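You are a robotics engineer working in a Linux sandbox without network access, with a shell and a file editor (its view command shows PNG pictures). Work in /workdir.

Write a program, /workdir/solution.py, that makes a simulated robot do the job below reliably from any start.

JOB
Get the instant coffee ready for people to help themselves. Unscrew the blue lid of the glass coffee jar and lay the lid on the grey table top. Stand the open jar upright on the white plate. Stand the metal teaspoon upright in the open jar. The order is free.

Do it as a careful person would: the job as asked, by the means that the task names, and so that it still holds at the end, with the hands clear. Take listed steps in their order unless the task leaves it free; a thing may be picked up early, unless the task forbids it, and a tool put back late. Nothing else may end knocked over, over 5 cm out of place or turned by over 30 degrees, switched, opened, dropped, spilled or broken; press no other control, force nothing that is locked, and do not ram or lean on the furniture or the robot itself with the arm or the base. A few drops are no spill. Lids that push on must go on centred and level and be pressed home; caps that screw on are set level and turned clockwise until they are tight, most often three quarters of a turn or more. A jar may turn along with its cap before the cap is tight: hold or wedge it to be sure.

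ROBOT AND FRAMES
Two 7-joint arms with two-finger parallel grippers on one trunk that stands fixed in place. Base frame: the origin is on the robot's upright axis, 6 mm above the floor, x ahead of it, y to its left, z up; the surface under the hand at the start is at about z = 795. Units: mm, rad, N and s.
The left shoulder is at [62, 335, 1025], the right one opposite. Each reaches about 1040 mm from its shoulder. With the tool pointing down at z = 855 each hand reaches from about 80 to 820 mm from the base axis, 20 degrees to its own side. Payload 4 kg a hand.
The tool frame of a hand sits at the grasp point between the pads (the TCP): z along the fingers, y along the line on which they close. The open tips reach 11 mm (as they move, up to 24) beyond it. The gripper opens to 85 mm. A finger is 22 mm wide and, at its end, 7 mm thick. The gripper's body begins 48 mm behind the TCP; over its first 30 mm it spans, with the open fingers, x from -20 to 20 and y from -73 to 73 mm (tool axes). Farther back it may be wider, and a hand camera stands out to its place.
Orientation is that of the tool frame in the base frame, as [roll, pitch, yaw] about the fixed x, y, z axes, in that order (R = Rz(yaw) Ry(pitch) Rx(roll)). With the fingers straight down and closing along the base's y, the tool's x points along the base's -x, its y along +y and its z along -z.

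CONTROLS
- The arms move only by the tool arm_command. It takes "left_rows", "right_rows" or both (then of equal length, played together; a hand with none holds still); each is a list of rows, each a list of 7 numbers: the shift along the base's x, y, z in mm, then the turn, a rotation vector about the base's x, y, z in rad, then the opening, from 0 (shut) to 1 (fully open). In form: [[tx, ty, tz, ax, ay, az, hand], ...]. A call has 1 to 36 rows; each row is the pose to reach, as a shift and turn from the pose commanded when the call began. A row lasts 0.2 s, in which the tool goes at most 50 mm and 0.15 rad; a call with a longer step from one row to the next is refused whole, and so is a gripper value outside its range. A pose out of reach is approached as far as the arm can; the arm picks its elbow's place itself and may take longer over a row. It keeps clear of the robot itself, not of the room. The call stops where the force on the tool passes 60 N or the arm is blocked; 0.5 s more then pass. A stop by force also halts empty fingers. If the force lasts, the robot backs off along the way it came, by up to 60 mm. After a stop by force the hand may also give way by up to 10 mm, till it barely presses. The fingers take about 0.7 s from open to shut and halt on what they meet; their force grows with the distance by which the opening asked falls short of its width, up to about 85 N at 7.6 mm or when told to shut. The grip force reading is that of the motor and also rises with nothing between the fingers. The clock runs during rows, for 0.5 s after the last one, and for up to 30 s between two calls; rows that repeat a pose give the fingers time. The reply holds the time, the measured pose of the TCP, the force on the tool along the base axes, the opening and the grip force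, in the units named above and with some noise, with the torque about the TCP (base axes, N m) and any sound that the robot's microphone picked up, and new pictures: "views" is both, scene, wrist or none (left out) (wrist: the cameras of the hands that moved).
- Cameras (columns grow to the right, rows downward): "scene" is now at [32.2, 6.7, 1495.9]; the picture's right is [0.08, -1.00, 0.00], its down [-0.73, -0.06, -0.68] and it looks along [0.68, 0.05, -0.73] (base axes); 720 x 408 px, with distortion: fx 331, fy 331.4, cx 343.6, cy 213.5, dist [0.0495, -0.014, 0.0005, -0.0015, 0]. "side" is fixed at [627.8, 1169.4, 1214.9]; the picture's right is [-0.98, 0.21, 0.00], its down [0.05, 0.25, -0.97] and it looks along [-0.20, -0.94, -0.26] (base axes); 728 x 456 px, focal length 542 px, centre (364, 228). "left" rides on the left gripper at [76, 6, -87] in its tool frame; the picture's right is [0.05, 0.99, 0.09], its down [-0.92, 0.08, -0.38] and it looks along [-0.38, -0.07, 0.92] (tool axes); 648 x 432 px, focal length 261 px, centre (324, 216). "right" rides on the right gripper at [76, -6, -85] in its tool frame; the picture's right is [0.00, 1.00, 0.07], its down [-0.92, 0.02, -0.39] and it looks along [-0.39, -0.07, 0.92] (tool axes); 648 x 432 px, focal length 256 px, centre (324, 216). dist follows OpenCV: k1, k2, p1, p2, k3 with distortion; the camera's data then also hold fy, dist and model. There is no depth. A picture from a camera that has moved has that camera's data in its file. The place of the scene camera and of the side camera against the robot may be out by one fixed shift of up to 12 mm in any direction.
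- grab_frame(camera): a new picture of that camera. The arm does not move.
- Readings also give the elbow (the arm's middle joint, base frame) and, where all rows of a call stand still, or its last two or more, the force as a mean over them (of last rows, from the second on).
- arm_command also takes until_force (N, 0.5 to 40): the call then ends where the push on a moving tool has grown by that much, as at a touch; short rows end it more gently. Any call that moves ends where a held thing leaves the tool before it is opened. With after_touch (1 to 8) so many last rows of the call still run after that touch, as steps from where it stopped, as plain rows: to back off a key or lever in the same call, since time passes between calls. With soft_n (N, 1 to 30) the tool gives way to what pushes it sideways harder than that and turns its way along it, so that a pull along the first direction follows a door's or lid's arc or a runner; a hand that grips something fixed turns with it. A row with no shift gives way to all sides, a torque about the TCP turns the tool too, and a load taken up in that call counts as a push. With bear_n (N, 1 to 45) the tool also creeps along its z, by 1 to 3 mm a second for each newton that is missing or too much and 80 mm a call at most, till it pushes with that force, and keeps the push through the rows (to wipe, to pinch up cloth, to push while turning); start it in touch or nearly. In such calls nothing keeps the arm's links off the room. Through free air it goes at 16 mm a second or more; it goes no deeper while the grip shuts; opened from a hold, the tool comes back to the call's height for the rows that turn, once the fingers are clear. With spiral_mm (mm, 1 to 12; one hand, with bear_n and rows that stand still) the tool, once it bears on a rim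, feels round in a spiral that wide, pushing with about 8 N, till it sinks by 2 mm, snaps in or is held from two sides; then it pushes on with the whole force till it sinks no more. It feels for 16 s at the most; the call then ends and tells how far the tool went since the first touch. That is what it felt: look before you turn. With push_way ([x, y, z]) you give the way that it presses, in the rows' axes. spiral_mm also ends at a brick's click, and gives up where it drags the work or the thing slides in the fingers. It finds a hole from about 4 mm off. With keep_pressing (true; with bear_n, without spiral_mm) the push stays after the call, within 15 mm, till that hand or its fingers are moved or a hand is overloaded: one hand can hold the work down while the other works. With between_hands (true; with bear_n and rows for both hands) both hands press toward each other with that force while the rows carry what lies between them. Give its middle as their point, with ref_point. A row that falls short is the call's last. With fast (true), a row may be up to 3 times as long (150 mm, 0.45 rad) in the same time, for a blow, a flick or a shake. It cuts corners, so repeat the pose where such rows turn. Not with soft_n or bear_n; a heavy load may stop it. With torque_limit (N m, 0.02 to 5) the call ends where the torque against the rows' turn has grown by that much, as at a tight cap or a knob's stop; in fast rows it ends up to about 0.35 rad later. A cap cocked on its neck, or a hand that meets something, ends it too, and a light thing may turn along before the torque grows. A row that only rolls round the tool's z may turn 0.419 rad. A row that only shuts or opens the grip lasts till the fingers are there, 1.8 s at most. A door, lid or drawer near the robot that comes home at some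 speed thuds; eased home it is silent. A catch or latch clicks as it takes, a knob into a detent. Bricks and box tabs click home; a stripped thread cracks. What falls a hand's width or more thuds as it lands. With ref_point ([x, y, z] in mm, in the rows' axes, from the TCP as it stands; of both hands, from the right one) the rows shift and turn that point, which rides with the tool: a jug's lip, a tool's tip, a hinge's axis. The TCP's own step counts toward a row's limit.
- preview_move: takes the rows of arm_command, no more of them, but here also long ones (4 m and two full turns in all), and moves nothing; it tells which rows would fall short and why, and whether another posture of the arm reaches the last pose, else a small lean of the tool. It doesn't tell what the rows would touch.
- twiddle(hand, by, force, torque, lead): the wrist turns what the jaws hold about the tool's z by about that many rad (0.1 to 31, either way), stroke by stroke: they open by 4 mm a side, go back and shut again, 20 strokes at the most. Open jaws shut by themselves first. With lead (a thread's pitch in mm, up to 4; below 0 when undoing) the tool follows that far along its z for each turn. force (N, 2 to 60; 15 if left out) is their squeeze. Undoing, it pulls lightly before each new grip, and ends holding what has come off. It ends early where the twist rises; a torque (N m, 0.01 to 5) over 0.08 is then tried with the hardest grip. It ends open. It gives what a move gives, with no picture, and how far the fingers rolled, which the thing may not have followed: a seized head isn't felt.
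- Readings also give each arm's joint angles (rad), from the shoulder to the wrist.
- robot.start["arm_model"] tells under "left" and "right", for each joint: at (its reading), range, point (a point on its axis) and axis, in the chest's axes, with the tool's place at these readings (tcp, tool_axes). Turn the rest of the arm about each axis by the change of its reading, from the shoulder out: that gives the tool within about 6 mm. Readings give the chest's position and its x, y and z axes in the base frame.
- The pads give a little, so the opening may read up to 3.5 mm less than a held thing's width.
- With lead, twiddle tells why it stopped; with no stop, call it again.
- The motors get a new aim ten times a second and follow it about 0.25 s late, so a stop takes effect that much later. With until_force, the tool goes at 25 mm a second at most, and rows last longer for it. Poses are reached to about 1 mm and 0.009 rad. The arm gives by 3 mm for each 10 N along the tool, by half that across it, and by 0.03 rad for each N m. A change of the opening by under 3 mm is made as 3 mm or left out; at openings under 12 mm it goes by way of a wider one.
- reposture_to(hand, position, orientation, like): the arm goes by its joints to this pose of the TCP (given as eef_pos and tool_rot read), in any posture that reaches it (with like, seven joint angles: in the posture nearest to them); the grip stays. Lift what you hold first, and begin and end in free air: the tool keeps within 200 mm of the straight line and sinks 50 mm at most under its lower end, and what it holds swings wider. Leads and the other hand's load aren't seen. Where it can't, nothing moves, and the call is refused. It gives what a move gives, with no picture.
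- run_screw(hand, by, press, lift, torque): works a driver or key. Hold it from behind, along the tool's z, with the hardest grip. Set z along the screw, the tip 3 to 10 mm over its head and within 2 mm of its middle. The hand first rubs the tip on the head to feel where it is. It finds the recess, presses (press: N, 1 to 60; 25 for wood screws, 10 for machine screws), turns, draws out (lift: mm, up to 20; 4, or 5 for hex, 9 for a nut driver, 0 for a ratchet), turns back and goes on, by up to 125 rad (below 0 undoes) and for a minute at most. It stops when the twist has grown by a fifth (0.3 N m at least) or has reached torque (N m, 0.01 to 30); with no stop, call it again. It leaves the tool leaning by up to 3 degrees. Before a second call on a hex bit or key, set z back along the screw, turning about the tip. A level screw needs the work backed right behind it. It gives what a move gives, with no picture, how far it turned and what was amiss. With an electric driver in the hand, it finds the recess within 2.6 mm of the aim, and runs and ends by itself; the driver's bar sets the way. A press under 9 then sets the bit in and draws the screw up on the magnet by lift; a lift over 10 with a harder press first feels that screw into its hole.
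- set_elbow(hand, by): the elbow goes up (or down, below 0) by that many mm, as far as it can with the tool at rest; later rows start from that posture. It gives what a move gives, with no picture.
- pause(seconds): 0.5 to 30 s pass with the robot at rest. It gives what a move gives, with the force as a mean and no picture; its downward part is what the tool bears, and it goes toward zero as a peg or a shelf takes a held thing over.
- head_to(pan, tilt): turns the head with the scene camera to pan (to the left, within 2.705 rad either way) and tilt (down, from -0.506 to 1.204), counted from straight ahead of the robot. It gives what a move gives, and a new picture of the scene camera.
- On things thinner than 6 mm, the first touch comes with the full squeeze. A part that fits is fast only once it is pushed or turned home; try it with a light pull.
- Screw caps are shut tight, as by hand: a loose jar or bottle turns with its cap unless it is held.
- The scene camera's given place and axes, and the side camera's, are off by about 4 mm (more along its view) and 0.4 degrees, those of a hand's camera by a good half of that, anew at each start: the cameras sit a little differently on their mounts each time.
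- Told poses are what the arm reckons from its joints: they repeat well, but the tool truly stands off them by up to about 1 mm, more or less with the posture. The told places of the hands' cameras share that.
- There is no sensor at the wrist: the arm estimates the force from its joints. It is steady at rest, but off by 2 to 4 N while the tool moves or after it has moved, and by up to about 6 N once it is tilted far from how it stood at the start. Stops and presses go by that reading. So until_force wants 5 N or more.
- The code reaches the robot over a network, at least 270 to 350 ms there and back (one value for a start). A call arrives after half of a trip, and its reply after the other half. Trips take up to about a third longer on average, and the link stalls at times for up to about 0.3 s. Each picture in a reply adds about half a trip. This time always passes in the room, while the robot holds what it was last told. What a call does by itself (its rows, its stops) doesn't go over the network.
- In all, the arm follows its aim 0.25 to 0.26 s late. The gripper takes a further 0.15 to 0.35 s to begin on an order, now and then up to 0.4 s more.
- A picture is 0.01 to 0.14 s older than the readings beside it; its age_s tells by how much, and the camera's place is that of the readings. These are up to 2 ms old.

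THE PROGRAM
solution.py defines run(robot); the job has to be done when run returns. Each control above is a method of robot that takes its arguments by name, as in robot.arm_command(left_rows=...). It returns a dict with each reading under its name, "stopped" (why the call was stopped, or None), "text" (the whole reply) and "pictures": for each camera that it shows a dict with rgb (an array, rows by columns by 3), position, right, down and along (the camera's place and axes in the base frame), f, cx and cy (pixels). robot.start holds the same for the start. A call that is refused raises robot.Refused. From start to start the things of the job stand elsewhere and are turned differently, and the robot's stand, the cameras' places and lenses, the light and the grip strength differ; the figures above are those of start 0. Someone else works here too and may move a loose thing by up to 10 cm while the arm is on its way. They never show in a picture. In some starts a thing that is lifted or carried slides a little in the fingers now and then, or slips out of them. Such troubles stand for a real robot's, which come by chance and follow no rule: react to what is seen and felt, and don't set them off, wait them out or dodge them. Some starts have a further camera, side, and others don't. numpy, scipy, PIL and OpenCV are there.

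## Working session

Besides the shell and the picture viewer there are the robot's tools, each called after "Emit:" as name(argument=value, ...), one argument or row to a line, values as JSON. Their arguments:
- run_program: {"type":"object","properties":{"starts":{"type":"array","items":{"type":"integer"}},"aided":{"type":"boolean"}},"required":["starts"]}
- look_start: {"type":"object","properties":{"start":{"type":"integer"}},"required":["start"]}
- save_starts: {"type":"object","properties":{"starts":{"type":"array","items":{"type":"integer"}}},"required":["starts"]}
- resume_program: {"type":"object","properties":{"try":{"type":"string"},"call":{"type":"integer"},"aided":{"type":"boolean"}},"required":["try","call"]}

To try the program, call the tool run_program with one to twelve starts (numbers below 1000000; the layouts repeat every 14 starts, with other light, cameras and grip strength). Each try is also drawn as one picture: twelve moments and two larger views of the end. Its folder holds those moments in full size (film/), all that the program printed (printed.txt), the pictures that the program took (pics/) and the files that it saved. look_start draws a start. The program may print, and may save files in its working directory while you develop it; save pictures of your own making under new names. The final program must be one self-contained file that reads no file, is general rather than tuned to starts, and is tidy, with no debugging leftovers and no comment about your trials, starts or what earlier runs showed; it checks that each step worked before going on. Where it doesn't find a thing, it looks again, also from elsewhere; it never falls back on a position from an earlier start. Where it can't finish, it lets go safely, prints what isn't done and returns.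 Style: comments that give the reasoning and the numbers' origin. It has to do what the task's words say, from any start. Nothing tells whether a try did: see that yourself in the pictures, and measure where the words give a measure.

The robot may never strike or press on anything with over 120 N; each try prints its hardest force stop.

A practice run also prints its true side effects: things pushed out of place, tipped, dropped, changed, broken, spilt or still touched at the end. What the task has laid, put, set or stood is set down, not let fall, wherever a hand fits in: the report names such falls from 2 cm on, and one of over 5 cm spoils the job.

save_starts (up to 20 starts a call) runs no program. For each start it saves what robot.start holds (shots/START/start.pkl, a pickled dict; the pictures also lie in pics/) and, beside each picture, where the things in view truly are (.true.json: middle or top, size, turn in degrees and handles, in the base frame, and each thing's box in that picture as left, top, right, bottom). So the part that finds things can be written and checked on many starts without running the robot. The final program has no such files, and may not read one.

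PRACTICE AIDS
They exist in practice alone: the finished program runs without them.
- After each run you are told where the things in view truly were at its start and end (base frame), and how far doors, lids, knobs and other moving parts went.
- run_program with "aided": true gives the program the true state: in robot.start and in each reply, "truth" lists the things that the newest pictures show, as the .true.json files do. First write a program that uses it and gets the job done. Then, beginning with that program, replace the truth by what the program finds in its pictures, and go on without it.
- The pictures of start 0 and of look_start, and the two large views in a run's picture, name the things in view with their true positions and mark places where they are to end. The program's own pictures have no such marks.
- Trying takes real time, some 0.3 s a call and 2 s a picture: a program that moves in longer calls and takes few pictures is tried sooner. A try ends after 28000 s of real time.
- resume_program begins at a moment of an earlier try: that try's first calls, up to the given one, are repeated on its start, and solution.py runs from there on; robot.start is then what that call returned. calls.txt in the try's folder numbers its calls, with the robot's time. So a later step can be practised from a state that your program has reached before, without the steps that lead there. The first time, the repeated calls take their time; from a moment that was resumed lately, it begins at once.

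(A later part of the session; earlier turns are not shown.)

```bash
cd /workdir && sed -n 1,400p src/p4_job.py
```

```text
# ---------------------------------------------------------------------------------------------
# What is known of the table
# ---------------------------------------------------------------------------------------------

# Where the hands survey from, as (x, |y|, forward tilt), 400 mm over the top: near, far and wide.
# Each place on the table then shows in about three pictures. The last is also where they rest.
STANDS = ((400, 200, 0.14), (620, 170, 0.43), (480, 440, 0.3))
# Offsets (x, |y|) of the stands for looking again, when something was not found.
ELSEWHERE = ((0, 0), (-30, 110), (25, -30), (-50, 60))


def stand_pose(hand, stand, offset=(0, 0)):
    x, y, tilt = stand
    position = (x + offset[0], SIDE[hand] * (y + offset[1]), TABLE_GUESS + 400)
    return make_pose(position, (np.sin(tilt), 0, -np.cos(tilt)), heading(0))


def from_line(points, start, end):
    """Distance, as seen from above, of points from the stretch between two places."""
    way = (end - start)[:2]
    share = np.clip((points - start)[..., :2] @ way / max(way @ way, 1), 0, 1)
    return apart(points, start[:2] + share[..., None] * way)


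class Scene:
    """Feet of the round things, poses of mug and spoon (None if not found), and maps over AREA."""

    def __init__(self, rig):
        self.rig = rig
        self.table = self.plate = self.jar = self.lid = self.mug = self.spoon = None
        self.inside = None  # distance inside the table's outline
        self.room = None  # radius of bare top round each cell
        self.ever_room = 0.0  # the same, at its largest so far: it tells what the lid now covers
        self.not_bare = []  # places that looked bare but did not feel so
        self.spoons = []  # all that looks like the spoon from afar, the likeliest first
        self.misses = 0
        self.begun = self.lid_laid = self.spoon_in_jar = self.stirred = False

    def survey(self, spoon_wanted):
        rig, shots = self.rig, []
        for stand in STANDS:
            for hand in SIDE:
                rig.travel(hand, stand_pose(hand, stand, ELSEWHERE[self.misses % len(ELSEWHERE)]))
            shots += [(hand, rig.shoot(hand)) for hand in SIDE]
        if self.table is None:
            for hand in SIDE:
                rig.camera_error[hand] = camera_error([(shot[0], shot[2]) for name, shot in shots if name == hand])
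        views = [rig.look(hand, shot) for hand, shot in shots]
        # The head's camera is too far out to measure by, but its angle helps to rule things out.
        self.read(views, rig.look("scene"), spoon_wanted)
        if any(thing is None for thing in [self.plate, self.jar, self.lid] + [self.spoon] * spoon_wanted):
            self.misses += 1
        self.publish()

    def read(self, views, head_view, spoon_wanted):
        if self.table is None or self.misses and not self.begun:
            self.table = table_height(views, TABLE_GUESS)
            self.inside = find_table_top(views, head_view, self.table, STANDS[-1][0] * heading(0))
        where, all_views = self.inside > 10, views + [head_view]

        self.plate = find_plate(views, where, self.table)
        self.jar = find_jar(all_views, where, self.table)
        self.stirred = self.jar is None
        on_plate = np.zeros_like(where) if self.plate is None else apart(AREA, self.plate) < PLATE_RADIUS
        if self.jar_on_plate():
            self.jar, _ = fit_outline(views, "coffee_or_label", JAR_PROFILE, self.jar + PLATE_FLOOR * UP, FOOT_SEARCH[1:])
        for cells, height in ((on_plate, PLATE_FLOOR), (where & ~on_plate, 0)):
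            if self.jar is None:
                self.jar = find_mouth(views, cells, self.table + height)
        self.mug = find_mug(all_views, where, self.table)
        at_jar = np.zeros_like(where) if self.jar is None else apart(AREA, self.jar) < 1.5 * JAR_RADIUS
        lids = (find_lid(views, cells, self.table + height) for cells, height in
                ((at_jar, LID_SEAT), (where & ~at_jar, 0), (where & ~at_jar, PLATE_HEIGHT)))
        self.lid = next((lid for lid in lids if lid is not None), None)

        tall = [SHAPES[name] + foot for name, foot in (("jar", self.jar), ("lid", self.lid)) if foot is not None]
        tall += [] if self.mug is None else [placed(self.mug, SHAPES["mug"])]
        for view in views:
            view.hide(tall)
        self.room = plain_room(flat_edges(views, self.table), self.inside > 0)
        if self.plate is not None:
            self.room = np.minimum(self.room, apart(AREA, self.plate) - PLATE_RADIUS)
        self.ever_room = np.maximum(self.ever_room, self.room)

        spoons = find_spoons(views, self.inside > 20, self.table) if spoon_wanted else []
        self.spoons = [pose for pose, score in spoons[:3] if score > 0.05]
        self.spoon = self.spoons[0] if self.spoons else None

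    def publish(self):
        """Tell the rig what stands in its way. The mug gets 8 mm extra, since it is never seen closely."""
        obstacles = [("table", self.table * UP, np.inf, 0), ("trunk and head", np.zeros(3), 130, np.inf),
                     ("plate", self.plate, PLATE_RADIUS, PLATE_HEIGHT),
                     ("jar", self.jar, JAR_RADIUS, LID_SEAT + LID_HEIGHT),
                     ("lid", None if self.jar_shut() else self.lid, LID_RADIUS, LID_HEIGHT)]
        if self.mug is not None:
            handle = placed(self.mug, (MUG_RADIUS + MUG_HANDLE / 2, 0, 0))
            obstacles += [("mug", self.mug[:3, 3], MUG_RADIUS + 8, MUG_HEIGHT),
                          ("mug", handle, MUG_HANDLE / 2 + 8, MUG_HEIGHT - 10)]
        self.rig.obstacles = [one for one in obstacles if one[1] is not None and not self.rig.holder(one[0])]

    def jar_shut(self):
        return self.jar is not None and self.lid is not None and apart(self.lid, self.jar) < JAR_RADIUS

    def jar_on_plate(self, within=PLATE_RADIUS):
        return self.jar is not None and self.plate is not None and apart(self.jar, self.plate) < within

    def lid_on_table(self):
        """A lid that has only fallen there has not been laid down."""
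        return (self.lid_laid and self.lid is not None and self.lid[2] < self.table + 12
                and self.ever_room[cell_of(self.lid)] > LID_RADIUS - 8)

    def from_spoon(self, points):
        if self.spoon is None:
            return np.inf
        return from_line(points, *placed(self.spoon, [(-SPOON_LENGTH / 2, 0, 0), (SPOON_LENGTH / 2, 0, 0)]))


# ---------------------------------------------------------------------------------------------
# The lid
# ---------------------------------------------------------------------------------------------

def lid_grips(rig, hand, lid):
    """Top grips on the lid, those with the camera outward first. The tips end 7 mm over its edge."""
    outward = bearing(rig.outward(hand, lid))
    return [make_pose(lid + (7 + tip_reach(2 * LID_RADIUS)) * UP, -UP, heading(outward + yaw))
            for yaw in sorted(np.arange(-2, 2.1, 0.4), key=abs)]


def lid_reach(rig, hand, lid, opening):
    """A pose over a lid on the table and one that grips it, or None. Leant by 0.2 rad at most, the
    lid's middle has 6 mm to settle."""
    for grip in lid_grips(rig, hand, lid):
        grip = rig.leaning(hand, grip, 0.2, lid)
        poses = [rig.above(hand, grip, 60), grip]
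        postures = rig.feasible(hand, poses, opening, 8, ("table", "lid"))
        if postures and rig.arm_gap(hand, postures, opening) > 35:
            return poses
    return None


def lid_spot_costs(rig, scene, hand, jar):
    """Over AREA: how bad a place each cell is for the lid, while the jar stands at the given foot."""
    room = np.minimum(scene.room, apart(AREA, jar) - 2 * JAR_RADIUS)
    reach = apart(AREA, rig.arms[hand].shoulder)
    off_way = from_line(AREA, jar, scene.plate)
    costs = (10 * np.maximum(0, LID_RADIUS + 20 - room)  # well clear of sheets and the table's edge
             + 2 * np.maximum(0, reach - 700)  # beyond that the hand has to lean
             + 4 * np.maximum(0, 100 - scene.from_spoon(AREA))  # fingers need room beside the spoon
             + np.maximum(0, 90 - off_way)  # the jar should not pass over it
             + 0.5 * from_line(AREA, scene.jar, scene.plate))  # far off, a blank pad can pass for table
    return np.where((room > LID_RADIUS + 2) & (reach < 775), costs, np.inf)


def lay_lid(rig, scene):
    hand = rig.holder("lid")
    costs = lid_spot_costs(rig, scene, hand, scene.jar)
    for _ in range(60):
        for place in scene.not_bare:
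            costs[apart(AREA, place) < 150] = np.inf
        if not np.isfinite(costs.min()):
            break
        spot = AREA.reshape(-1, 3)[np.argmin(costs)] + scene.table * UP
        costs[apart(AREA, spot) < 15] = np.inf
        poses = lid_reach(rig, hand, spot, FULL_OPENING)
        if poses is None:
            continue
        rig.travel(hand, poses[0])
        rig.move(hand, [rig.above(hand, poses[1], 45)])
        touched = rig.move(hand, [poses[1], shift(-10 * UP) @ poses[1]], 2.0, TOUCH_FORCE)
        if touched and rig.tool(hand)[2, 3] < poses[1][2, 3] + 18:  # a slide in the fingers may explain 18
            rig.release(hand)
            scene.lid, scene.lid_laid = spot, True
            scene.publish()
            rig.move(hand, poses[:1])
            return
        scene.not_bare.append(spot)
        rig.move(hand, poses[:1])
    raise Setback("no bare table top for the lid is within reach")


def move_lid(rig, scene):
    """Lay the lid on bare table top, from the hand or from where it has come to lie."""
    if not rig.holder("lid"):
        hand = min(SIDE, key=lambda hand: apart(scene.lid, rig.arms[hand].shoulder))

        def plan():
            return lid_reach(rig, hand, scene.lid, FULL_OPENING)

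        def see():
            return find_lid([rig.look(hand)], around(scene.lid), scene.lid[2])

        poses = close_in(rig, scene, hand, "lid", plan, see)
        if rig.move(hand, poses, 5.0, TOUCH_FORCE):
            raise Setback("the fingers met something beside the lid")
        rig.take(hand, "lid", shift(scene.lid))
        scene.publish()
        rig.move(hand, poses[:1])
    lay_lid(rig, scene)


def unscrew(rig, scene, hand):
    """Take the lid off the jar, which stands on its foot in the other hand's grip."""
    def plan():
        for grip in lid_grips(rig, hand, scene.lid):
            poses = [rig.above(hand, grip, 70), rig.above(hand, grip, 30), rig.leaning(hand, grip, 0.03)]
            if rig.feasible(hand, poses, FULL_OPENING, 8):
                return poses
        return None

    def see():
        view = rig.look(hand, rig.shoot(hand, [hand]))  # the other hand is behind the lid
        return find_lid([view], apart(AREA, scene.lid) < 30, scene.lid[2])

    poses = close_in(rig, scene, hand, "lid", plan, see)
    rig.move(hand, poses[1:2])
    if rig.move(hand, poses[2:], 5.0, TOUCH_FORCE):
        raise Setback("the fingers met the lid's top")
    for _ in range(3):
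        # The thread takes about one turn. The torque lets a tight lid be tried with the hardest grip.
        rig.call("twiddle", hand=hand, by=-9, force=40, torque=3, lead=-3)
        seat = rig.tool(hand)
        rig.take(hand, "lid", shift(scene.lid + seat[:3, 3] - poses[2][:3, 3]))
        # A lid that is still on its thread holds the hand back within a few mm.
        if not rig.move(hand, [rig.above(hand, seat, 20)], 3.0, 2 * TOUCH_FORCE):
            rig.move(hand, [rig.above(hand, seat, 60)])
            if not rig.holder("lid"):
                raise Setback("the lid has slipped out")
            scene.lid = None
            return
        rig.move(hand, [seat])
        rig.release(hand, 2 * LID_RADIUS + 9)
    raise Setback("the lid does not come off")


def close_in(rig, scene, hand, name, plan, see):
    """Go to the first of the planned poses and look at the thing from there, until it is where the
    plan took it to be. Gives the poses planned for where it was seen last."""
    settled = False
    for _ in range(5):
        poses = plan()
        if poses is None:
            raise Setback(f"the {hand} hand cannot get at the {name}")
        if settled:
            return poses
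        rig.travel(hand, poses[0])
        seen = see()
        if seen is None:
            raise Setback(f"the {name} is not where it was")
        settled = np.linalg.norm(seen - getattr(scene, name)) < 12
        setattr(scene, name, seen)
        note("close_in", name, scene)
        scene.publish()
    raise Setback(f"the {name} does not stay in its place")


# ---------------------------------------------------------------------------------------------
# The jar
# ---------------------------------------------------------------------------------------------

# Pitched down by 10 degrees, the hand's plug stays 24 mm over the table, above the plate's rim,
# and its camera stays out of the circle of the fingers that turn the lid.
SIDE_PITCH = np.radians(10)
CARRY_HEIGHT = 38  # clears the plate's rim and the pad of paper, with a margin for sliding
LIFTING_REACH = 870  # from about 920 mm out, the shoulder's motor cannot raise the jar


def side_grip(foot, azimuth):
    way = heading(azimuth) * np.cos(SIDE_PITCH) - UP * np.sin(SIDE_PITCH)
    return make_pose(foot + WAIST_HEIGHT * UP - 4 * way, way, UP)


def backed(pose, distance):
    return pose @ shift((0, 0, -distance))


def carry_path(rig, hand, angles, grip, start, goal):
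    """Poses that carry the jar upright from one foot to another, the last with it set down, and the
    arm's posture there; or None. The jar turns about its own axis as suits the arm, and there is
    room to draw the hand back."""
    if apart([start, goal], rig.arms[hand].shoulder).max() > LIFTING_REACH:
        return None
    for lift in (CARRY_HEIGHT * UP, (CARRY_HEIGHT + MUG_HEIGHT) * UP):
        if rig.gap(SHAPES["jar"] + np.linspace(start, goal, 30)[:, None] + lift, ("jar",)) < 8:
            continue
        paths = []
        for spin in np.arange(-2.4, 2.5, 0.15):
            end = shift(goal) @ turn(spin * UP)
            jars = [shift(start + lift)] + between(shift(start + lift), shift(lift) @ end, 8) + [end]
            path = [jar @ shift(-start) @ grip for jar in jars]
            paths.append(path + [backed(path[-1], 90)])
        for path in sorted(paths, key=lambda path: rig.strain(hand, path, angles)):
            postures = rig.feasible(hand, path, FULL_OPENING, 6, ("table", "jar"), angles)
            if postures:
                return path[:-1], postures[-2]
    return None


def opening_places(rig, scene, goal):
    """Pairs of a holding hand and a foot where the other hand can unscrew from straight above,
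    the best first: with little carrying, above all of the open jar, and a good spot for the lid."""
    options = []
    for top in SIDE:
        def suits(foot):
            grip = lid_grips(rig, top, foot + LID_SEAT * UP)[0]
            spare = shift(20 * UP + 15 * rig.outward(top, foot)) @ grip
            return rig.feasible(top, [grip, spare], FULL_OPENING, 30, ("jar",))

        def carrying(foot):
            return sum(weight * leg + 200 * (leg > 0)
                       for weight, leg in ((1, apart(foot, scene.jar)), (2, apart(foot, goal))))

        free = (foot for foot in sorted(free_feet(rig, scene), key=carrying)
                if apart(foot, rig.arms[top].shoulder) < 690 and suits(foot))
        for foot in [foot for foot in (scene.jar, goal) if suits(foot)] + list(itertools.islice(free, 0, 60, 15)):
            cost = carrying(foot) + min(2000, lid_spot_costs(rig, scene, top, foot).min())
            options.append((cost, OTHER[top], foot))
    return [option[1:] for option in sorted(options, key=lambda option: option[0])]


def free_feet(rig, scene):
    """Places, 20 mm apart, where the jar can stand for a while and either hand can lift it."""
    feet = AREA[::10, ::10] + scene.table * UP
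    free = (scene.inside[::10, ::10] > 70) & (scene.from_spoon(feet) > JAR_RADIUS + 35)
    for arm in rig.arms.values():
        free &= apart(feet, arm.shoulder) < LIFTING_REACH - 30
    return [foot for foot in feet[free] if rig.gap(SHAPES["jar"] + foot, ("table", "jar")) > 30]


def jar_routes(rig, scene):
    """A hand and the feet at which it sets the jar down in turn, the best first. A shut jar is opened
    at the first foot. Where no hand can go all the way, the other one goes on in the next round."""
    goal = scene.jar if scene.jar_on_plate(WELL_PLAY) else scene.plate + PLATE_FLOOR * UP
    if scene.jar_shut():
        places = opening_places(rig, scene, goal)
        yield from ((hand, [foot, goal]) for hand, foot in places)
        yield from ((hand, [foot]) for hand, foot in places)
    else:
        near, far = sorted(SIDE, key=lambda hand: apart(goal, rig.arms[hand].shoulder))
        yield from ((near, [goal]), (far, [goal]))
        feet = sorted(free_feet(rig, scene), key=lambda foot: apart(foot, scene.jar) + 1.2 * apart(foot, goal))
        yield from ((far, [foot]) for foot in feet[:100:10] if apart(foot, scene.jar) > JAR_RADIUS)


def plan_jar(rig, scene):
    """The holding hand, the side from which it comes, and its route."""
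    for hand, route in jar_routes(rig, scene):
        ahead = bearing(rig.outward(hand, scene.jar))

        def awkwardness(swing):  # an arm that comes round from its own side leaves the other one more room
            return rig.strain(hand, jar_approach(scene.jar, ahead + swing)) + 0.1 * (swing * SIDE[hand] > 0)

        for azimuth in ahead + np.array(sorted(np.arange(-2, 2, 0.1), key=awkwardness)):
            path = jar_approach(scene.jar, azimuth)
            postures = rig.feasible(hand, path, FULL_OPENING, 6, ("table", "jar"))
            leg = postures and (path, postures[-1])
            for start, goal in zip([scene.jar] + route, route):
                if leg and apart(start, goal) > 0:
                    leg = carry_path(rig, hand, leg[1], leg[0][-1], start, goal)
            if leg:
                return hand, azimuth, route
    raise Setback("no hand can take the jar to the plate")


def jar_approach(foot, azimuth):
    """From 130 mm the whole jar and its surroundings are in view; at 65 mm the tips are about to pass it."""
    return [backed(side_grip(foot, azimuth), distance) for distance in (130, 65, 0)]


def take_jar(rig, scene, hand, azimuth):
    planned, shut = scene.jar, scene.jar_shut()
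    rig.travel(hand, jar_approach(planned, azimuth)[0])
    for stage in (1, 2):
        if scene.stirred:  # the mouth does not show as a ring from the side
            seen = watch(rig, OTHER[hand], find_mouth, planned, JAR_HEIGHT, apart(AREA, planned) < 30)
        else:
            seen = find_jar([rig.look(hand)], around(planned), planned[2])
        if seen is None or apart(seen, planned) > 12:
            raise Setback("the jar is not where it was")
        scene.jar = seen
        note("close_in", "jar", scene)
        if rig.move(hand, [jar_approach(seen, azimuth)[i] for i in (stage - 1, stage)], 10.0, TOUCH_FORCE):
            raise Setback("the hand met something on its way round the jar")
    rig.take(hand, "jar", shift(scene.jar))
    scene.publish()
    if shut:
        scene.lid = np.append(scene.jar[:2], scene.lid[2])


def watch(rig, hand, find, foot, height, where):
    """Look for a rim with the free hand's camera, from where it stands or else from elsewhere."""
    home = bearing(rig.arms[hand].shoulder - foot)
    poses = [None]
    for slope, distance, aside in itertools.product((1.2, 0.95, 0.75, 0.6), (350, 450), (0.5, 1, 0)):
        back = heading(home - SIDE[hand] * aside) * np.cos(slope) + UP * np.sin(slope)
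        poses.append(make_pose(foot + height * UP + (distance - height) * back, -back, UP))
    clear = (pose for pose in poses if pose is None or rig.feasible(hand, [pose], FULL_OPENING, 70, ())
             and rig.arm_gap(hand, [rig.arms[hand].solve(pose)]) > 80)
    for pose in itertools.islice(clear, 4):
```

```bash
cd /workdir && sed -n 400,720p src/p4_job.py
```

```text
    for pose in itertools.islice(clear, 4):
        if pose is not None:
            rig.travel(hand, pose)
        seen = find([rig.look(hand)], where, foot[2])
        if seen is not None:
            return seen
    return None


def carry_jar(rig, scene, hand, goal):
    """Carry the jar to over a foot."""
    below = rig.held(hand)[:3, 3].copy()
    drop, below[2] = below[2] - scene.jar[2], scene.jar[2]
    leg = carry_path(rig, hand, rig.angles(hand), shift(-drop * UP) @ rig.tool(hand), below, goal)
    if leg is None:
        raise Setback("the jar cannot be carried on in this grip")
    rig.move(hand, leg[0][:1], 12.0)
    rig.move(hand, leg[0][1:-1], 20.0)  # at 100 mm/s a jar that slips out stays on its foot


def set_jar_down(rig, scene, hand, level):
    foot = rig.held(hand)[:3, 3]
    if not rig.holder("jar") or not rig.feel(hand, (level - 12 - foot[2]) * UP):
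        raise Setback("the jar has found nothing to stand on")
    foot = np.append(foot[:2], level)
    if scene.jar_shut():
        scene.lid = scene.lid + foot - scene.jar
    scene.jar = foot
    rig.loads[hand] = ("jar", np.linalg.inv(rig.tool(hand)) @ shift(foot))  # it may have slid in the grip


def jar_to_plate(rig, scene, hand):
    """The plate may be moved while the jar is on its way, so it is looked at once the jar is over it."""
    other = OTHER[hand]
    for _ in range(4):
        rig.travel(other, stand_pose(other, STANDS[-1]))
        carry_jar(rig, scene, hand, scene.plate + PLATE_FLOOR * UP)
        seen = watch(rig, other, find_plate, scene.plate, PLATE_HEIGHT, around(scene.plate))
        if seen is None:
            break
        scene.plate = seen
        note("close_in", "plate", scene)
        scene.publish()
        if apart(rig.held(hand)[:3, 3], scene.plate) < 10:
            set_jar_down(rig, scene, hand, scene.table + PLATE_FLOOR)
            return
    raise Setback("the plate is not where it was")


def serve_jar(rig, scene):
    """Open the jar if it is shut, and stand it on the plate."""
    hand, azimuth, route = plan_jar(rig, scene)
    note("plan_jar", hand, azimuth, route)
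    legs = [(foot, apart(foot, before) > 0) for before, foot in zip([scene.jar] + route, route)]
    take_jar(rig, scene, hand, azimuth)
    scene.begun = True
    for foot, carried in legs:
        if carried and apart(foot, scene.plate) < PLATE_WELL:
            jar_to_plate(rig, scene, hand)
        elif carried:
            carry_jar(rig, scene, hand, foot)
            set_jar_down(rig, scene, hand, scene.table)
        if scene.jar_shut():
            unscrew(rig, scene, OTHER[hand])
            lay_lid(rig, scene)
    rig.release(hand)
    scene.publish()
    rig.move(hand, [backed(rig.tool(hand), 90)], 15.0)


# ---------------------------------------------------------------------------------------------
# The spoon
# ---------------------------------------------------------------------------------------------

PINCH = 62 - SPOON_LENGTH / 2  # 62 mm from its end the handle arches high enough to pinch its edges
PINCH_OPENING = 22
BITE = 26  # how much of the handle the second hand takes; this leaves 25 mm between the hands
BITE_OPENING = 40


def handle_grip(angle, facing):
    """In the spoon's frame: the grip on the handle's flat faces, fingers along it or at that angle."""
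    tips = make_pose((BITE - SPOON_LENGTH / 2, 0, 3), heading(0), facing * heading(np.pi / 2))
    return backed(tips @ turn((0, angle, 0), (0, 0, -BITE / 2)), tip_reach(0))


def insertion(rig, hand, jar, spoon_in_tool):
    """Poses that lead the spoon from over the mouth down to 9 mm over the jar's floor; or None.

    Where the reach asks for it, the spoon leans about the mouth's middle, less and less as the
    bowl goes deeper: it has 20 mm to the wall. The last pose draws the open fingers out again.
    """
    mouth, poses = jar + JAR_HEIGHT * UP, []
    # Deeper than this, the links behind the fingers would meet the rim; sooner if they stand askew.
    bottom = JAR_HEIGHT - JAR_FLOOR - 9 - 25 * abs(spoon_in_tool[0, 0])
    for depth in (-30, 30, 70, 110, bottom - 20):
        middle = 7 if depth < 50 else 3  # over the spoon's underside: first of the bowl, then of the fingers
        tip = make_pose(placed(spoon_in_tool, (SPOON_LENGTH / 2, 0, middle)), spoon_in_tool[:3, 0], heading(0))
        upright = make_pose(mouth - depth * UP, -UP, rig.outward(hand, mouth)) @ np.linalg.inv(tip)
        poses.append(rig.leaning(hand, upright, min(0.55, 20 / max(depth, 1)), mouth))
    if rig.arms[hand].follow(poses) is None:
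        return None
    along = poses[-1][:3, :3] @ spoon_in_tool[:3, 0]
    return poses + [shift(20 * along) @ poses[-1]]


def handover(rig, scene, giver, spoon_in_tool, angle):
    """Poses for the giving hand (offer, away) and the taking hand (ready, grip); or None.

    With the spoon slanting, bowl down, both hands can come from above and meet low over the table.
    """
    taker = OTHER[giver]
    for height, slope, swing, x, y in itertools.product((45, 130, 220), (0.8, 1.1, 0.5), (0, 0.5, -0.5),
                                                        (500, 420, 580), (0, 120, -120)):
        toward = heading(SIDE[taker] * np.pi / 2 + swing)
        along = -toward * np.cos(slope) - UP * np.sin(slope)
        middle = (x, y, scene.table + height + np.sin(slope) * SPOON_LENGTH / 2)
        spoon = make_pose(middle, UP * np.cos(slope) - toward * np.sin(slope), along)
        offer, grip = spoon @ np.linalg.inv(spoon_in_tool), spoon @ handle_grip(angle, SIDE[taker])
        giving, taking = [offer, backed(offer, 100)], [backed(grip, 100), grip]
        if (rig.gap(placed(spoon, SHAPES["spoon"]), ("table",)) > 35 and
                rig.feasible(giver, giving, BITE_OPENING, 35) and rig.feasible(taker, taking, BITE_OPENING, 35)):
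            return giving, taking
    return None


def grip_angle(rig, scene, hand):
    """The least angle between fingers and handle with which the hand reaches into the jar; or None."""
    return next((angle for angle in (0, 0.1, 0.2, 0.3, 0.4)
                 if insertion(rig, hand, scene.jar + 8 * rig.outward(hand, scene.jar),
                              np.linalg.inv(handle_grip(angle, SIDE[hand])))), None)


def pinches(rig, scene, hand):
    """Ways to pick the spoon up, as (lean, poses from above down), the most upright first."""
    angle = grip_angle(rig, scene, OTHER[hand])
    if angle is None:
        return
    spot = placed(scene.spoon, (PINCH, 0, 0))
    taker = cKDTree(placed(scene.spoon @ handle_grip(angle, -SIDE[hand]), np.vstack(hand_parts(BITE_OPENING))))
    outward = bearing(rig.outward(hand, spot))
    for lean in np.arange(0, 0.56, 0.05):
        grips = [turn(-lean * heading(outward + aside + np.pi / 2), spot)
                 @ backed(make_pose(spot, -UP, facing * scene.spoon[:3, 0]), tip_reach(PINCH_OPENING))
                 for facing in (1, -1) for aside in np.arange(8 if lean else 1) * np.pi / 4]
        for grip in sorted(grips, key=lambda grip: rig.strain(hand, [grip])):
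            body = placed(grip, np.vstack(hand_parts(PINCH_OPENING)))
            grip = shift((scene.table - body[:, 2].min()) * UP) @ grip  # a leaning hand lands on a corner
            poses = [rig.above(hand, grip, 90), shift(20 * UP) @ grip, grip]
            if (rig.feasible(hand, poses, PINCH_OPENING, 4) and rig.feasible(hand, poses[:1], FULL_OPENING, 15)
                    and taker.query(body)[0].min() > 14
                    and handover(rig, scene, hand, np.linalg.inv(grip) @ scene.spoon, angle)):
                yield lean + angle, poses


def reach_spoon(rig, scene):
    """Bring the better placed hand over the spoon. Gives the hand and the poses down to the pinch."""
    effort, hand = min((next(pinches(rig, scene, hand), (np.inf,))[0], hand) for hand in SIDE)
    if not np.isfinite(effort):
        raise Setback("no hand can get at the spoon")

    def plan():
        return next(pinches(rig, scene, hand), (None, None))[1]

    def see():
        found = find_spoons([rig.look(hand)], around(scene.spoon[:3, 3]) & (scene.inside > 10), scene.table)
        return next((pose for pose, score in found if score > 0.1), None)

    rig.travel(OTHER[hand], stand_pose(OTHER[hand], STANDS[-1]))
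    return hand, close_in(rig, scene, hand, "spoon", plan, see)


def pick_spoon(rig, scene):
    for scene.spoon in scene.spoons:
        try:
            hand, (over, near, _) = reach_spoon(rig, scene)
            break
        except Setback as setback:
            print("Setback:", setback)
    else:
        raise Setback("the spoon was not picked up")
    rig.grip(hand, PINCH_OPENING)
    rig.travel(hand, over)
    rig.move(hand, between(over, near, 4)[2:3], 25.0)
    if rig.move(hand, [near], 4.0, TOUCH_FORCE) or not rig.feel(hand, -32 * UP):
        raise Setback("the fingers did not find the table beside the spoon")
    rig.move(hand, [shift(2 * UP) @ rig.tool(hand)])  # by that much the arm gave at the touch
    rig.take(hand, "spoon", scene.spoon)
    rig.move(hand, [near, over], 20.0)


def pass_spoon(rig, scene, giver):
    taker = OTHER[giver]
    angle = grip_angle(rig, scene, taker)
    poses = None if angle is None else handover(rig, scene, giver, rig.loads[giver][1], angle)
    if poses is None:
        raise Setback("there is no room to pass the spoon on")
    (offer, away), (ready, grip) = poses
    rig.travel(giver, offer)
    rig.grip(taker, BITE_OPENING)
    rig.travel(taker, ready)
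    rig.move(taker, [backed(grip, BITE + 15)], 25.0)
    if rig.move(taker, [grip], 5.0, TOUCH_FORCE):
        raise Setback("the fingers met the handle's end")
    rig.take(taker, "spoon", rig.held(giver))
    rig.release(giver, BITE_OPENING)
    rig.move(giver, [away], 20.0)
    rig.travel(giver, stand_pose(giver, STANDS[-1]))


def stand_spoon(rig, scene, hand):
    def plan():
        return insertion(rig, hand, scene.jar, rig.loads[hand][1])

    def see():
        find = find_mouth if scene.stirred else find_jar
        return find([rig.look(hand)], apart(AREA, scene.jar) < 30, scene.jar[2])

    poses = close_in(rig, scene, hand, "jar", plan, see)
    rig.move(hand, poses[:1])
    touched = rig.move(hand, poses[1:], 4.0, 5)
    # A touch near the end is the jar's floor, which a spoon that has slid in the fingers meets early.
    if touched and rig.tool(hand)[2, 3] > poses[-1][2, 3] + 25 or not rig.holder("spoon"):
        rig.move(hand, [pose for pose in poses[::-1] if pose[2, 3] > rig.tool(hand)[2, 3]] + poses[:1], 10.0)
        raise Setback("the spoon did not go down into the jar")
    rig.release(hand, 10)  # wider than 16 mm, the fingers would press on the neck
    scene.spoon_in_jar = True
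    rig.move(hand, [poses[-2], poses[-3], rig.above(hand, poses[-3], 40)], 8.0)


def serve_spoon(rig, scene):
    if not rig.holder("spoon"):
        pick_spoon(rig, scene)
    hand = rig.holder("spoon")
    if hand and rig.loads[hand][1][2, 0] < 0.7:  # it lies across the fingers, not along them
        pass_spoon(rig, scene, hand)
    if not rig.holder("spoon"):
        raise Setback("the spoon has slipped out")
    stand_spoon(rig, scene, rig.holder("spoon"))


# ---------------------------------------------------------------------------------------------
# The job
# ---------------------------------------------------------------------------------------------

ROUNDS = 6
TRIES = 5  # for each step


def clear_hands(rig, scene):
    """From any state to the hands at rest. The jar is set down; a lid or spoon stays in hand."""
    hands = sorted(SIDE, key=lambda hand: -rig.tool(hand)[2, 3])  # the upper one first
    for hand in hands:
        if rig.holder("jar") == hand:
            set_jar_down(rig, scene, hand, scene.table)
            rig.release(hand)
        elif hand not in rig.loads and rig.asked[hand] == 0:
            rig.release(hand, FULL_OPENING if rig.width(hand) > 40 else rig.width(hand) + 10)
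        if scene.table is not None:
            scene.publish()
        if min(rig.gap(np.vstack(rig.parts(hand)[:-1])), rig.arm_gap(hand, [rig.angles(hand)])) < 30:
            way_out = (rig.leaning(hand, backed(rig.tool(hand), distance), 0.3) for distance in (80, 60, 40, 20))
            rig.move(hand, [next((pose for pose in way_out if pose is not None), rig.tool(hand))], 15.0)
    for hand in hands:
        rig.travel(hand, stand_pose(hand, STANDS[-1]))
        if hand not in rig.loads and rig.width(hand) < FULL_OPENING - 1:
            rig.release(hand)


def missing_steps(rig, scene):
    """What is not done, each with its step, or with None where the step cannot be begun."""
    found = scene.jar is not None and scene.plate is not None
    jar_ready = scene.jar_on_plate(WELL_PLAY) and not scene.jar_shut()
    lid_at_hand = found and not scene.jar_shut() and (scene.lid is not None or rig.holder("lid"))
    spoon_at_hand = jar_ready and (scene.spoon is not None or rig.holder("spoon")) and not rig.holder("lid")
    steps = (("the lid does not lie on the table top", scene.lid_on_table(), lid_at_hand and not rig.holder("spoon"), move_lid),
             ("the jar does not stand open on the plate", jar_ready, found, serve_jar),
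             ("the spoon does not stand in the jar", scene.spoon_in_jar, spoon_at_hand, serve_spoon))
    return {text: step if possible else None for text, done, possible, step in steps if not done}


def put_down_loads(rig, scene):
    """On giving up: lower whatever is still in hand until it touches, and let go there."""
    for hand in list(rig.loads):
        rest = rig.tool(hand)
        rig.move(hand, [shift((scene.table - rest[2, 3]) * UP) @ rest], 5.0, TOUCH_FORCE)
        rig.release(hand)
        rig.move(hand, [rest])


def run(robot):
    rig = Rig(robot)
    scene = Scene(rig)
    rig.call("head_to", pan=0.0, tilt=0.95)  # the whole table is then in the head's picture
    missing, tried = {"the table could not be surveyed": None}, []
    for round_number in range(ROUNDS):
        try:
            clear_hands(rig, scene)
            scene.survey(not scene.spoon_in_jar and not rig.holder("spoon"))
            note("survey", scene)
            missing = missing_steps(rig, scene)
            if not missing:
                print("Done: the lid lies on the table, and the jar stands on the plate with the spoon in it.")
                return
            steps = [step for step in missing.values() if step and tried.count(step) < TRIES]
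            if steps and round_number < ROUNDS - 1:  # the last round only clears up and looks
                tried.append(steps[0])
                steps[0](rig, scene)
        except (Setback, robot.Refused) as setback:
            print("Setback:", setback)
    try:
        put_down_loads(rig, scene)
    except (Setback, robot.Refused) as setback:
        print("Setback:", setback)
    print("Not done:", "; ".join(missing))
```

```bash
cd /workdir && cat dev/off.py dev/fake.py sv.py; ls runs; ls runs/016_start20 runs/016_start20/pics | head -40
```

```text
import pickle,glob,time,sys,os
for f in sorted(glob.glob('/workdir/src/p[0-9]*.py')): exec(compile(open(f).read(),f,'exec'))
np.set_printoptions(precision=1,suppress=True,linewidth=200)
def survey_data(s,use=(0,1,2)):
    st=pickle.load(open(f'/workdir/shots/{s}/start.pkl','rb')); arms={h:Arm(st,h) for h in SIDE}
    sh=[pickle.load(open(f,'rb')) for f in sorted(glob.glob(f'/workdir/runs/011_start{s}/shot*.pkl'))]
    th={t['name']:t for r in sh for t in r['truth']}
    P=[(400,340,1200,12),(520,140,1200,16),(640,340,1180,25)]; V=[]; err={}
    def tool(h,i): x,y,z,t=P[i]; t=np.radians(t); return make_pose((x,SIDE[h]*y,z),(np.sin(t),0,-np.cos(t)),np.array([1.,0,0]))
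    def cam(c): return make_pose(c['position'],c['along'],np.array(c['right']))
    def real(h,c):
        T=shift(st[h+'_eef_pos']); T[:3,:3]=Rotation.from_euler('xyz',st[h+'_tool_rot']).as_matrix()
        return cam(c)@np.linalg.inv(cam(st['pictures'][h]))@T
    for j,h in enumerate(SIDE):
        err[h]=camera_error([(sh[2*i+j]['pictures'][h],real(h,sh[2*i+j]['pictures'][h])) for i in use])
    for i in use:
        scr=[p for h in SIDE for p in arms[h].parts(arms[h].solve(tool(h,i)),hand_parts(85))]
        for j,h in enumerate(SIDE):
            c=sh[2*i+j]['pictures'][h]; V.append(View(c,[p for k,p in enumerate(scr) if k not in(11*j+7,11*j+8)],tool(h,i)[:3,:3]@err[h]))
    return V,View(sh[6]['pictures']['scene'],scr),th,err

VERB=False
def _f(x):
    if isinstance(x,(float,np.floating)): return '%.2f'%x
    if isinstance(x,(list,tuple)): return '('+' '.join(map(_f,x))+')'
    return str(x)
def note(*a):
    if VERB: print('   note',*map(_f,a))
def tfoot(t): return np.array(t['centre'][:2]+[t['foot_top_z'][0]])
# kinematic dry run of the planner on true and random layouts
import sys,json
OFFLINE=True
exec(open('/workdir/dev/off.py').read())
def note(*a):
    if a[0]=='plan_jar': W['log'].append(f"H={a[1][0]} az{a[2]:.1f} {['plate' if apart(p,W['plate'])<1 else 'stay' if apart(p,W['jar'])<1 else str(p[:2]) for p in a[3]]}")
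ST=pickle.load(open('/workdir/shots/0/start.pkl','rb')); W={}
class Fake:
    class Refused(Exception): pass
    def __init__(s):
        s.start=dict(ST); s.s=dict(ST); s.arms={h:Arm(ST,h) for h in SIDE}; s.n=0
        for a in s.arms.values(): a.low=a.low-.15; a.high=a.high+.15
    def put(s,h,T,q):
        s.s=dict(s.s); s.s[h+'_eef_pos']=T[:3,3].tolist(); s.s[h+'_tool_rot']=Rotation.from_matrix(T[:3,:3]).as_euler('xyz'); s.s[h+'_joint angles']=q; s.s['stopped']=None
    def reposture_to(s,hand,position,orientation,like):
        s.n+=1; s.put(hand,s.arms[hand].chain(np.array(like))[1],like); return s.s
    def head_to(s,**k): return s.s
    def twiddle(s,hand,**k): s.s=dict(s.s,stopped=None); return s.s
    def arm_command(s,until_force=None,**k):
        s.n+=1; h='left' if 'left_rows' in k else 'right'; rig=W['rig']; T0=rig.tool(h)
        for r in k[h+'_rows']:
            T=shift(r[:3])@turn(r[3:6],T0[:3,3])@T0; q=s.arms[h].solve(T,s.s[h+'_joint angles'])
            if q is None: W['log'].append('!rowreach:'+sys._getframe(3).f_code.co_name); q=s.s[h+'_joint angles']
            elif np.abs(q-s.s[h+'_joint angles']).max()>.5: W['log'].append('!jump:'+sys._getframe(3).f_code.co_name)
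            s.put(h,T,q)
            low=placed(T,np.vstack(hand_parts(round(rig.width(h))))); fl=W['z']
            if h in rig.loads:
                low=np.vstack([low,placed(T@rig.loads[h][1],SHAPES[rig.loads[h][0]])]); fl+=5*(apart(T[:3,3],W['plate'])<60)
            if until_force and low[:,2].min()<fl-1 and r[2]<0: s.s['stopped']='force'; break
        w=r[6]*85; f=sys._getframe(3)
        if w>0: s.s[h+'_grip_width']=w
        elif f.f_code.co_name=='take': s.s[h+'_grip_width']={'jar':75,'lid':65,'spoon':5}[f.f_locals['name']]
        return s.s
def rect(c,a,d,w): return np.minimum(d/2-np.abs((AREA-c)@heading(a)),w/2-np.abs((AREA-c)@heading(a+np.pi/2)))
def fake_survey(self,*a):
    W['rig']=self.rig
    if self.table is None:
        self.table=W['z']; self.jar=W['jar']; self.lid=W['jar']+141*UP; self.plate=W['plate']; self.mug=W['mug']; self.spoon=W['spoon']; self.spoons=[self.spoon]
        self.inside=rect(W['T'][:3,3],W['a'],600,1200)
    r=self.inside-4
    for p in W['papers']: r=np.minimum(r,-rect(p,W['a'],279,216)-8)
    for p,rad in((self.plate,125),(self.jar,65),(self.mug[:3,3],70)): r=np.minimum(r,apart(AREA,p)-rad)
    self.room=np.minimum(r,self.from_spoon(AREA)-22); self.ever_room=np.maximum(self.ever_room,self.room); self.publish(); W['scene']=self
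Scene.survey=fake_survey
Rig.look=Rig.shoot=lambda *a:None
_i=Rig.__init__
def init(self,r): _i(self,r); W['rig']=self
Rig.__init__=init
find_lid=lambda *a:W['scene'].lid
find_jar=lambda *a:W['scene'].jar
find_plate=lambda *a:W['scene'].plate
find_spoons=lambda *a:[(W['scene'].spoon,1)]
_pp=pass_spoon
def pass_spoon(rig,scene,g):
    W['log'].append('A=%s lean%.2f beta%s'%(g[0],np.arccos(min(1,-rig.loads[g][1][2,2])),grip_angle(rig,scene,OTHER[g]))); _pp(rig,scene,g)
def print(*a): W['log'].append(' '.join(map(str,a))[:60])
def layout(seed):
    g=np.random.default_rng(seed); u=g.uniform; z=u(788,808)
    while True:
        a=np.radians(u(-7,7))+np.pi*(g.random()<.25); T=shift((u(450,625),u(-125,100),z))@turn(a*UP)
        P=dict(jar=(u(60,240),u(-240,200)),plate=(u(150,207),u(30,380)),mug=(u(125,246),u(-510,-375)),spoon=(u(75,250),u(-330,0)))
        P={k:placed(T,(*v,0)) for k,v in P.items()}; S=shift(P['spoon'])@turn(u(0,7)*UP); e=placed(S,[(-70,0,0),(70,0,0)]); M=shift(P['mug'])@turn(u(0,7)*UP)
        if apart(P['jar'],P['plate'])>190 and apart(P['jar'],P['mug'])>160 and from_line(P['jar'],*e)>80 and from_line(P['plate'],*e)>115 and from_line(P['mug'],*e)>95 and max(apart(p,(0,0)) for k,p in P.items() if k!='mug')<880: break
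    W.clear(); W.update(P,z=z,T=T,a=a,spoon=S,mug=M,log=[],papers=[placed(T,p) for p in((-120,400,0),(-120,130,0),(u(-120,-20),u(-220,-130),0),(u(-140,-20),-450,0))])
if __name__=='__main__':
  for seed in eval(sys.argv[1]):
    layout(seed); t0=time.time(); f=Fake(); run(f); L=list(dict.fromkeys(W['log']))
    ok=not any(x.startswith(('Set','Not','!')) for x in L)
    if not ok or len(sys.argv)>2: sys.stdout.write(f"{seed} J{W['jar'][:2]} P{W['plate'][:2]} S{W['spoon'][:2,3]}@{np.degrees(bearing(W['spoon'][:,0])):.0f} M{W['mug'][:2,3]} n{f.n} {time.time()-t0:.0f}s "+' | '.join(x[:4] if x.startswith('Done') else x for x in L)+'\n'); sys.stdout.flush()
import sys,re
for r in sys.argv[1:]:
    print('==',r); n=0; buf=[]
    for l in open(f'/workdir/runs/{r}/log.txt'):
        l=re.sub(r' +',' ',l.strip()).replace('[ ','[').replace(' ]',']')
        if l.startswith('#'): n=l.split()[0]
        elif l.startswith('rim'): buf.append('rim%s=%s'%(l.split()[1],l.split()[-1]))
        elif l.startswith('lid '): buf.append('lid='+l.split()[-1])
        elif l.startswith('jar ') and float(l.split()[-2])>.38: buf.append('jar=%s/%s'%tuple(l.split()[-2:]))
        elif l.startswith('spoons'): buf.append('sp='+','.join(re.findall(r'(-?0\.\d\d)\)',l)[:2]))
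        elif l.startswith(('SURVEY','CLOSE')):
            e=re.sub(r'\[[^]]*\] err ','',l); e=re.sub(r'; mug \[.*','',e); e=re.sub(r'(-?\d+)\.\d*',r'\1',e)
            print(n,e.replace('SURVEY z','S').replace('CLOSE',' C'),'|',*dict.fromkeys(buf)); buf=[]
        elif l.startswith('plan_jar'): print(n,l)
002_start0
003_start0
004_start2
005_start2
006_start0
007_start0
008_start0
009_start0
010_start0
011_start0
011_start1
011_start10
011_start11
011_start2
011_start3
011_start4
011_start5
011_start6
011_start7
011_start8
011_start9
012_start0
012_start3
013_start0
013_start3
014_start0
015_start0
016_start20
016_start21
016_start22
016_start23
016_start24
016_start25
016_start26
016_start27
runs/016_start20:
calls.txt
film
film.png
log.txt
pics
printed.txt
rec.pkl
solution.py

runs/016_start20/pics:
000_left.json
000_left.png
000_right.json
000_right.png
000_scene.json
000_scene.png
000_side.json
000_side.png
001_scene.json
001_scene.png
009_left.json
009_left.png
010_right.json
010_right.png
013_left.json
013_left.png
015_right.json
015_right.png
019_left.json
019_left.png
020_right.json
020_right.png
021_scene.json
021_scene.png
024_left.json
024_left.png
026_left.json
026_left.png
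036_right.json
```

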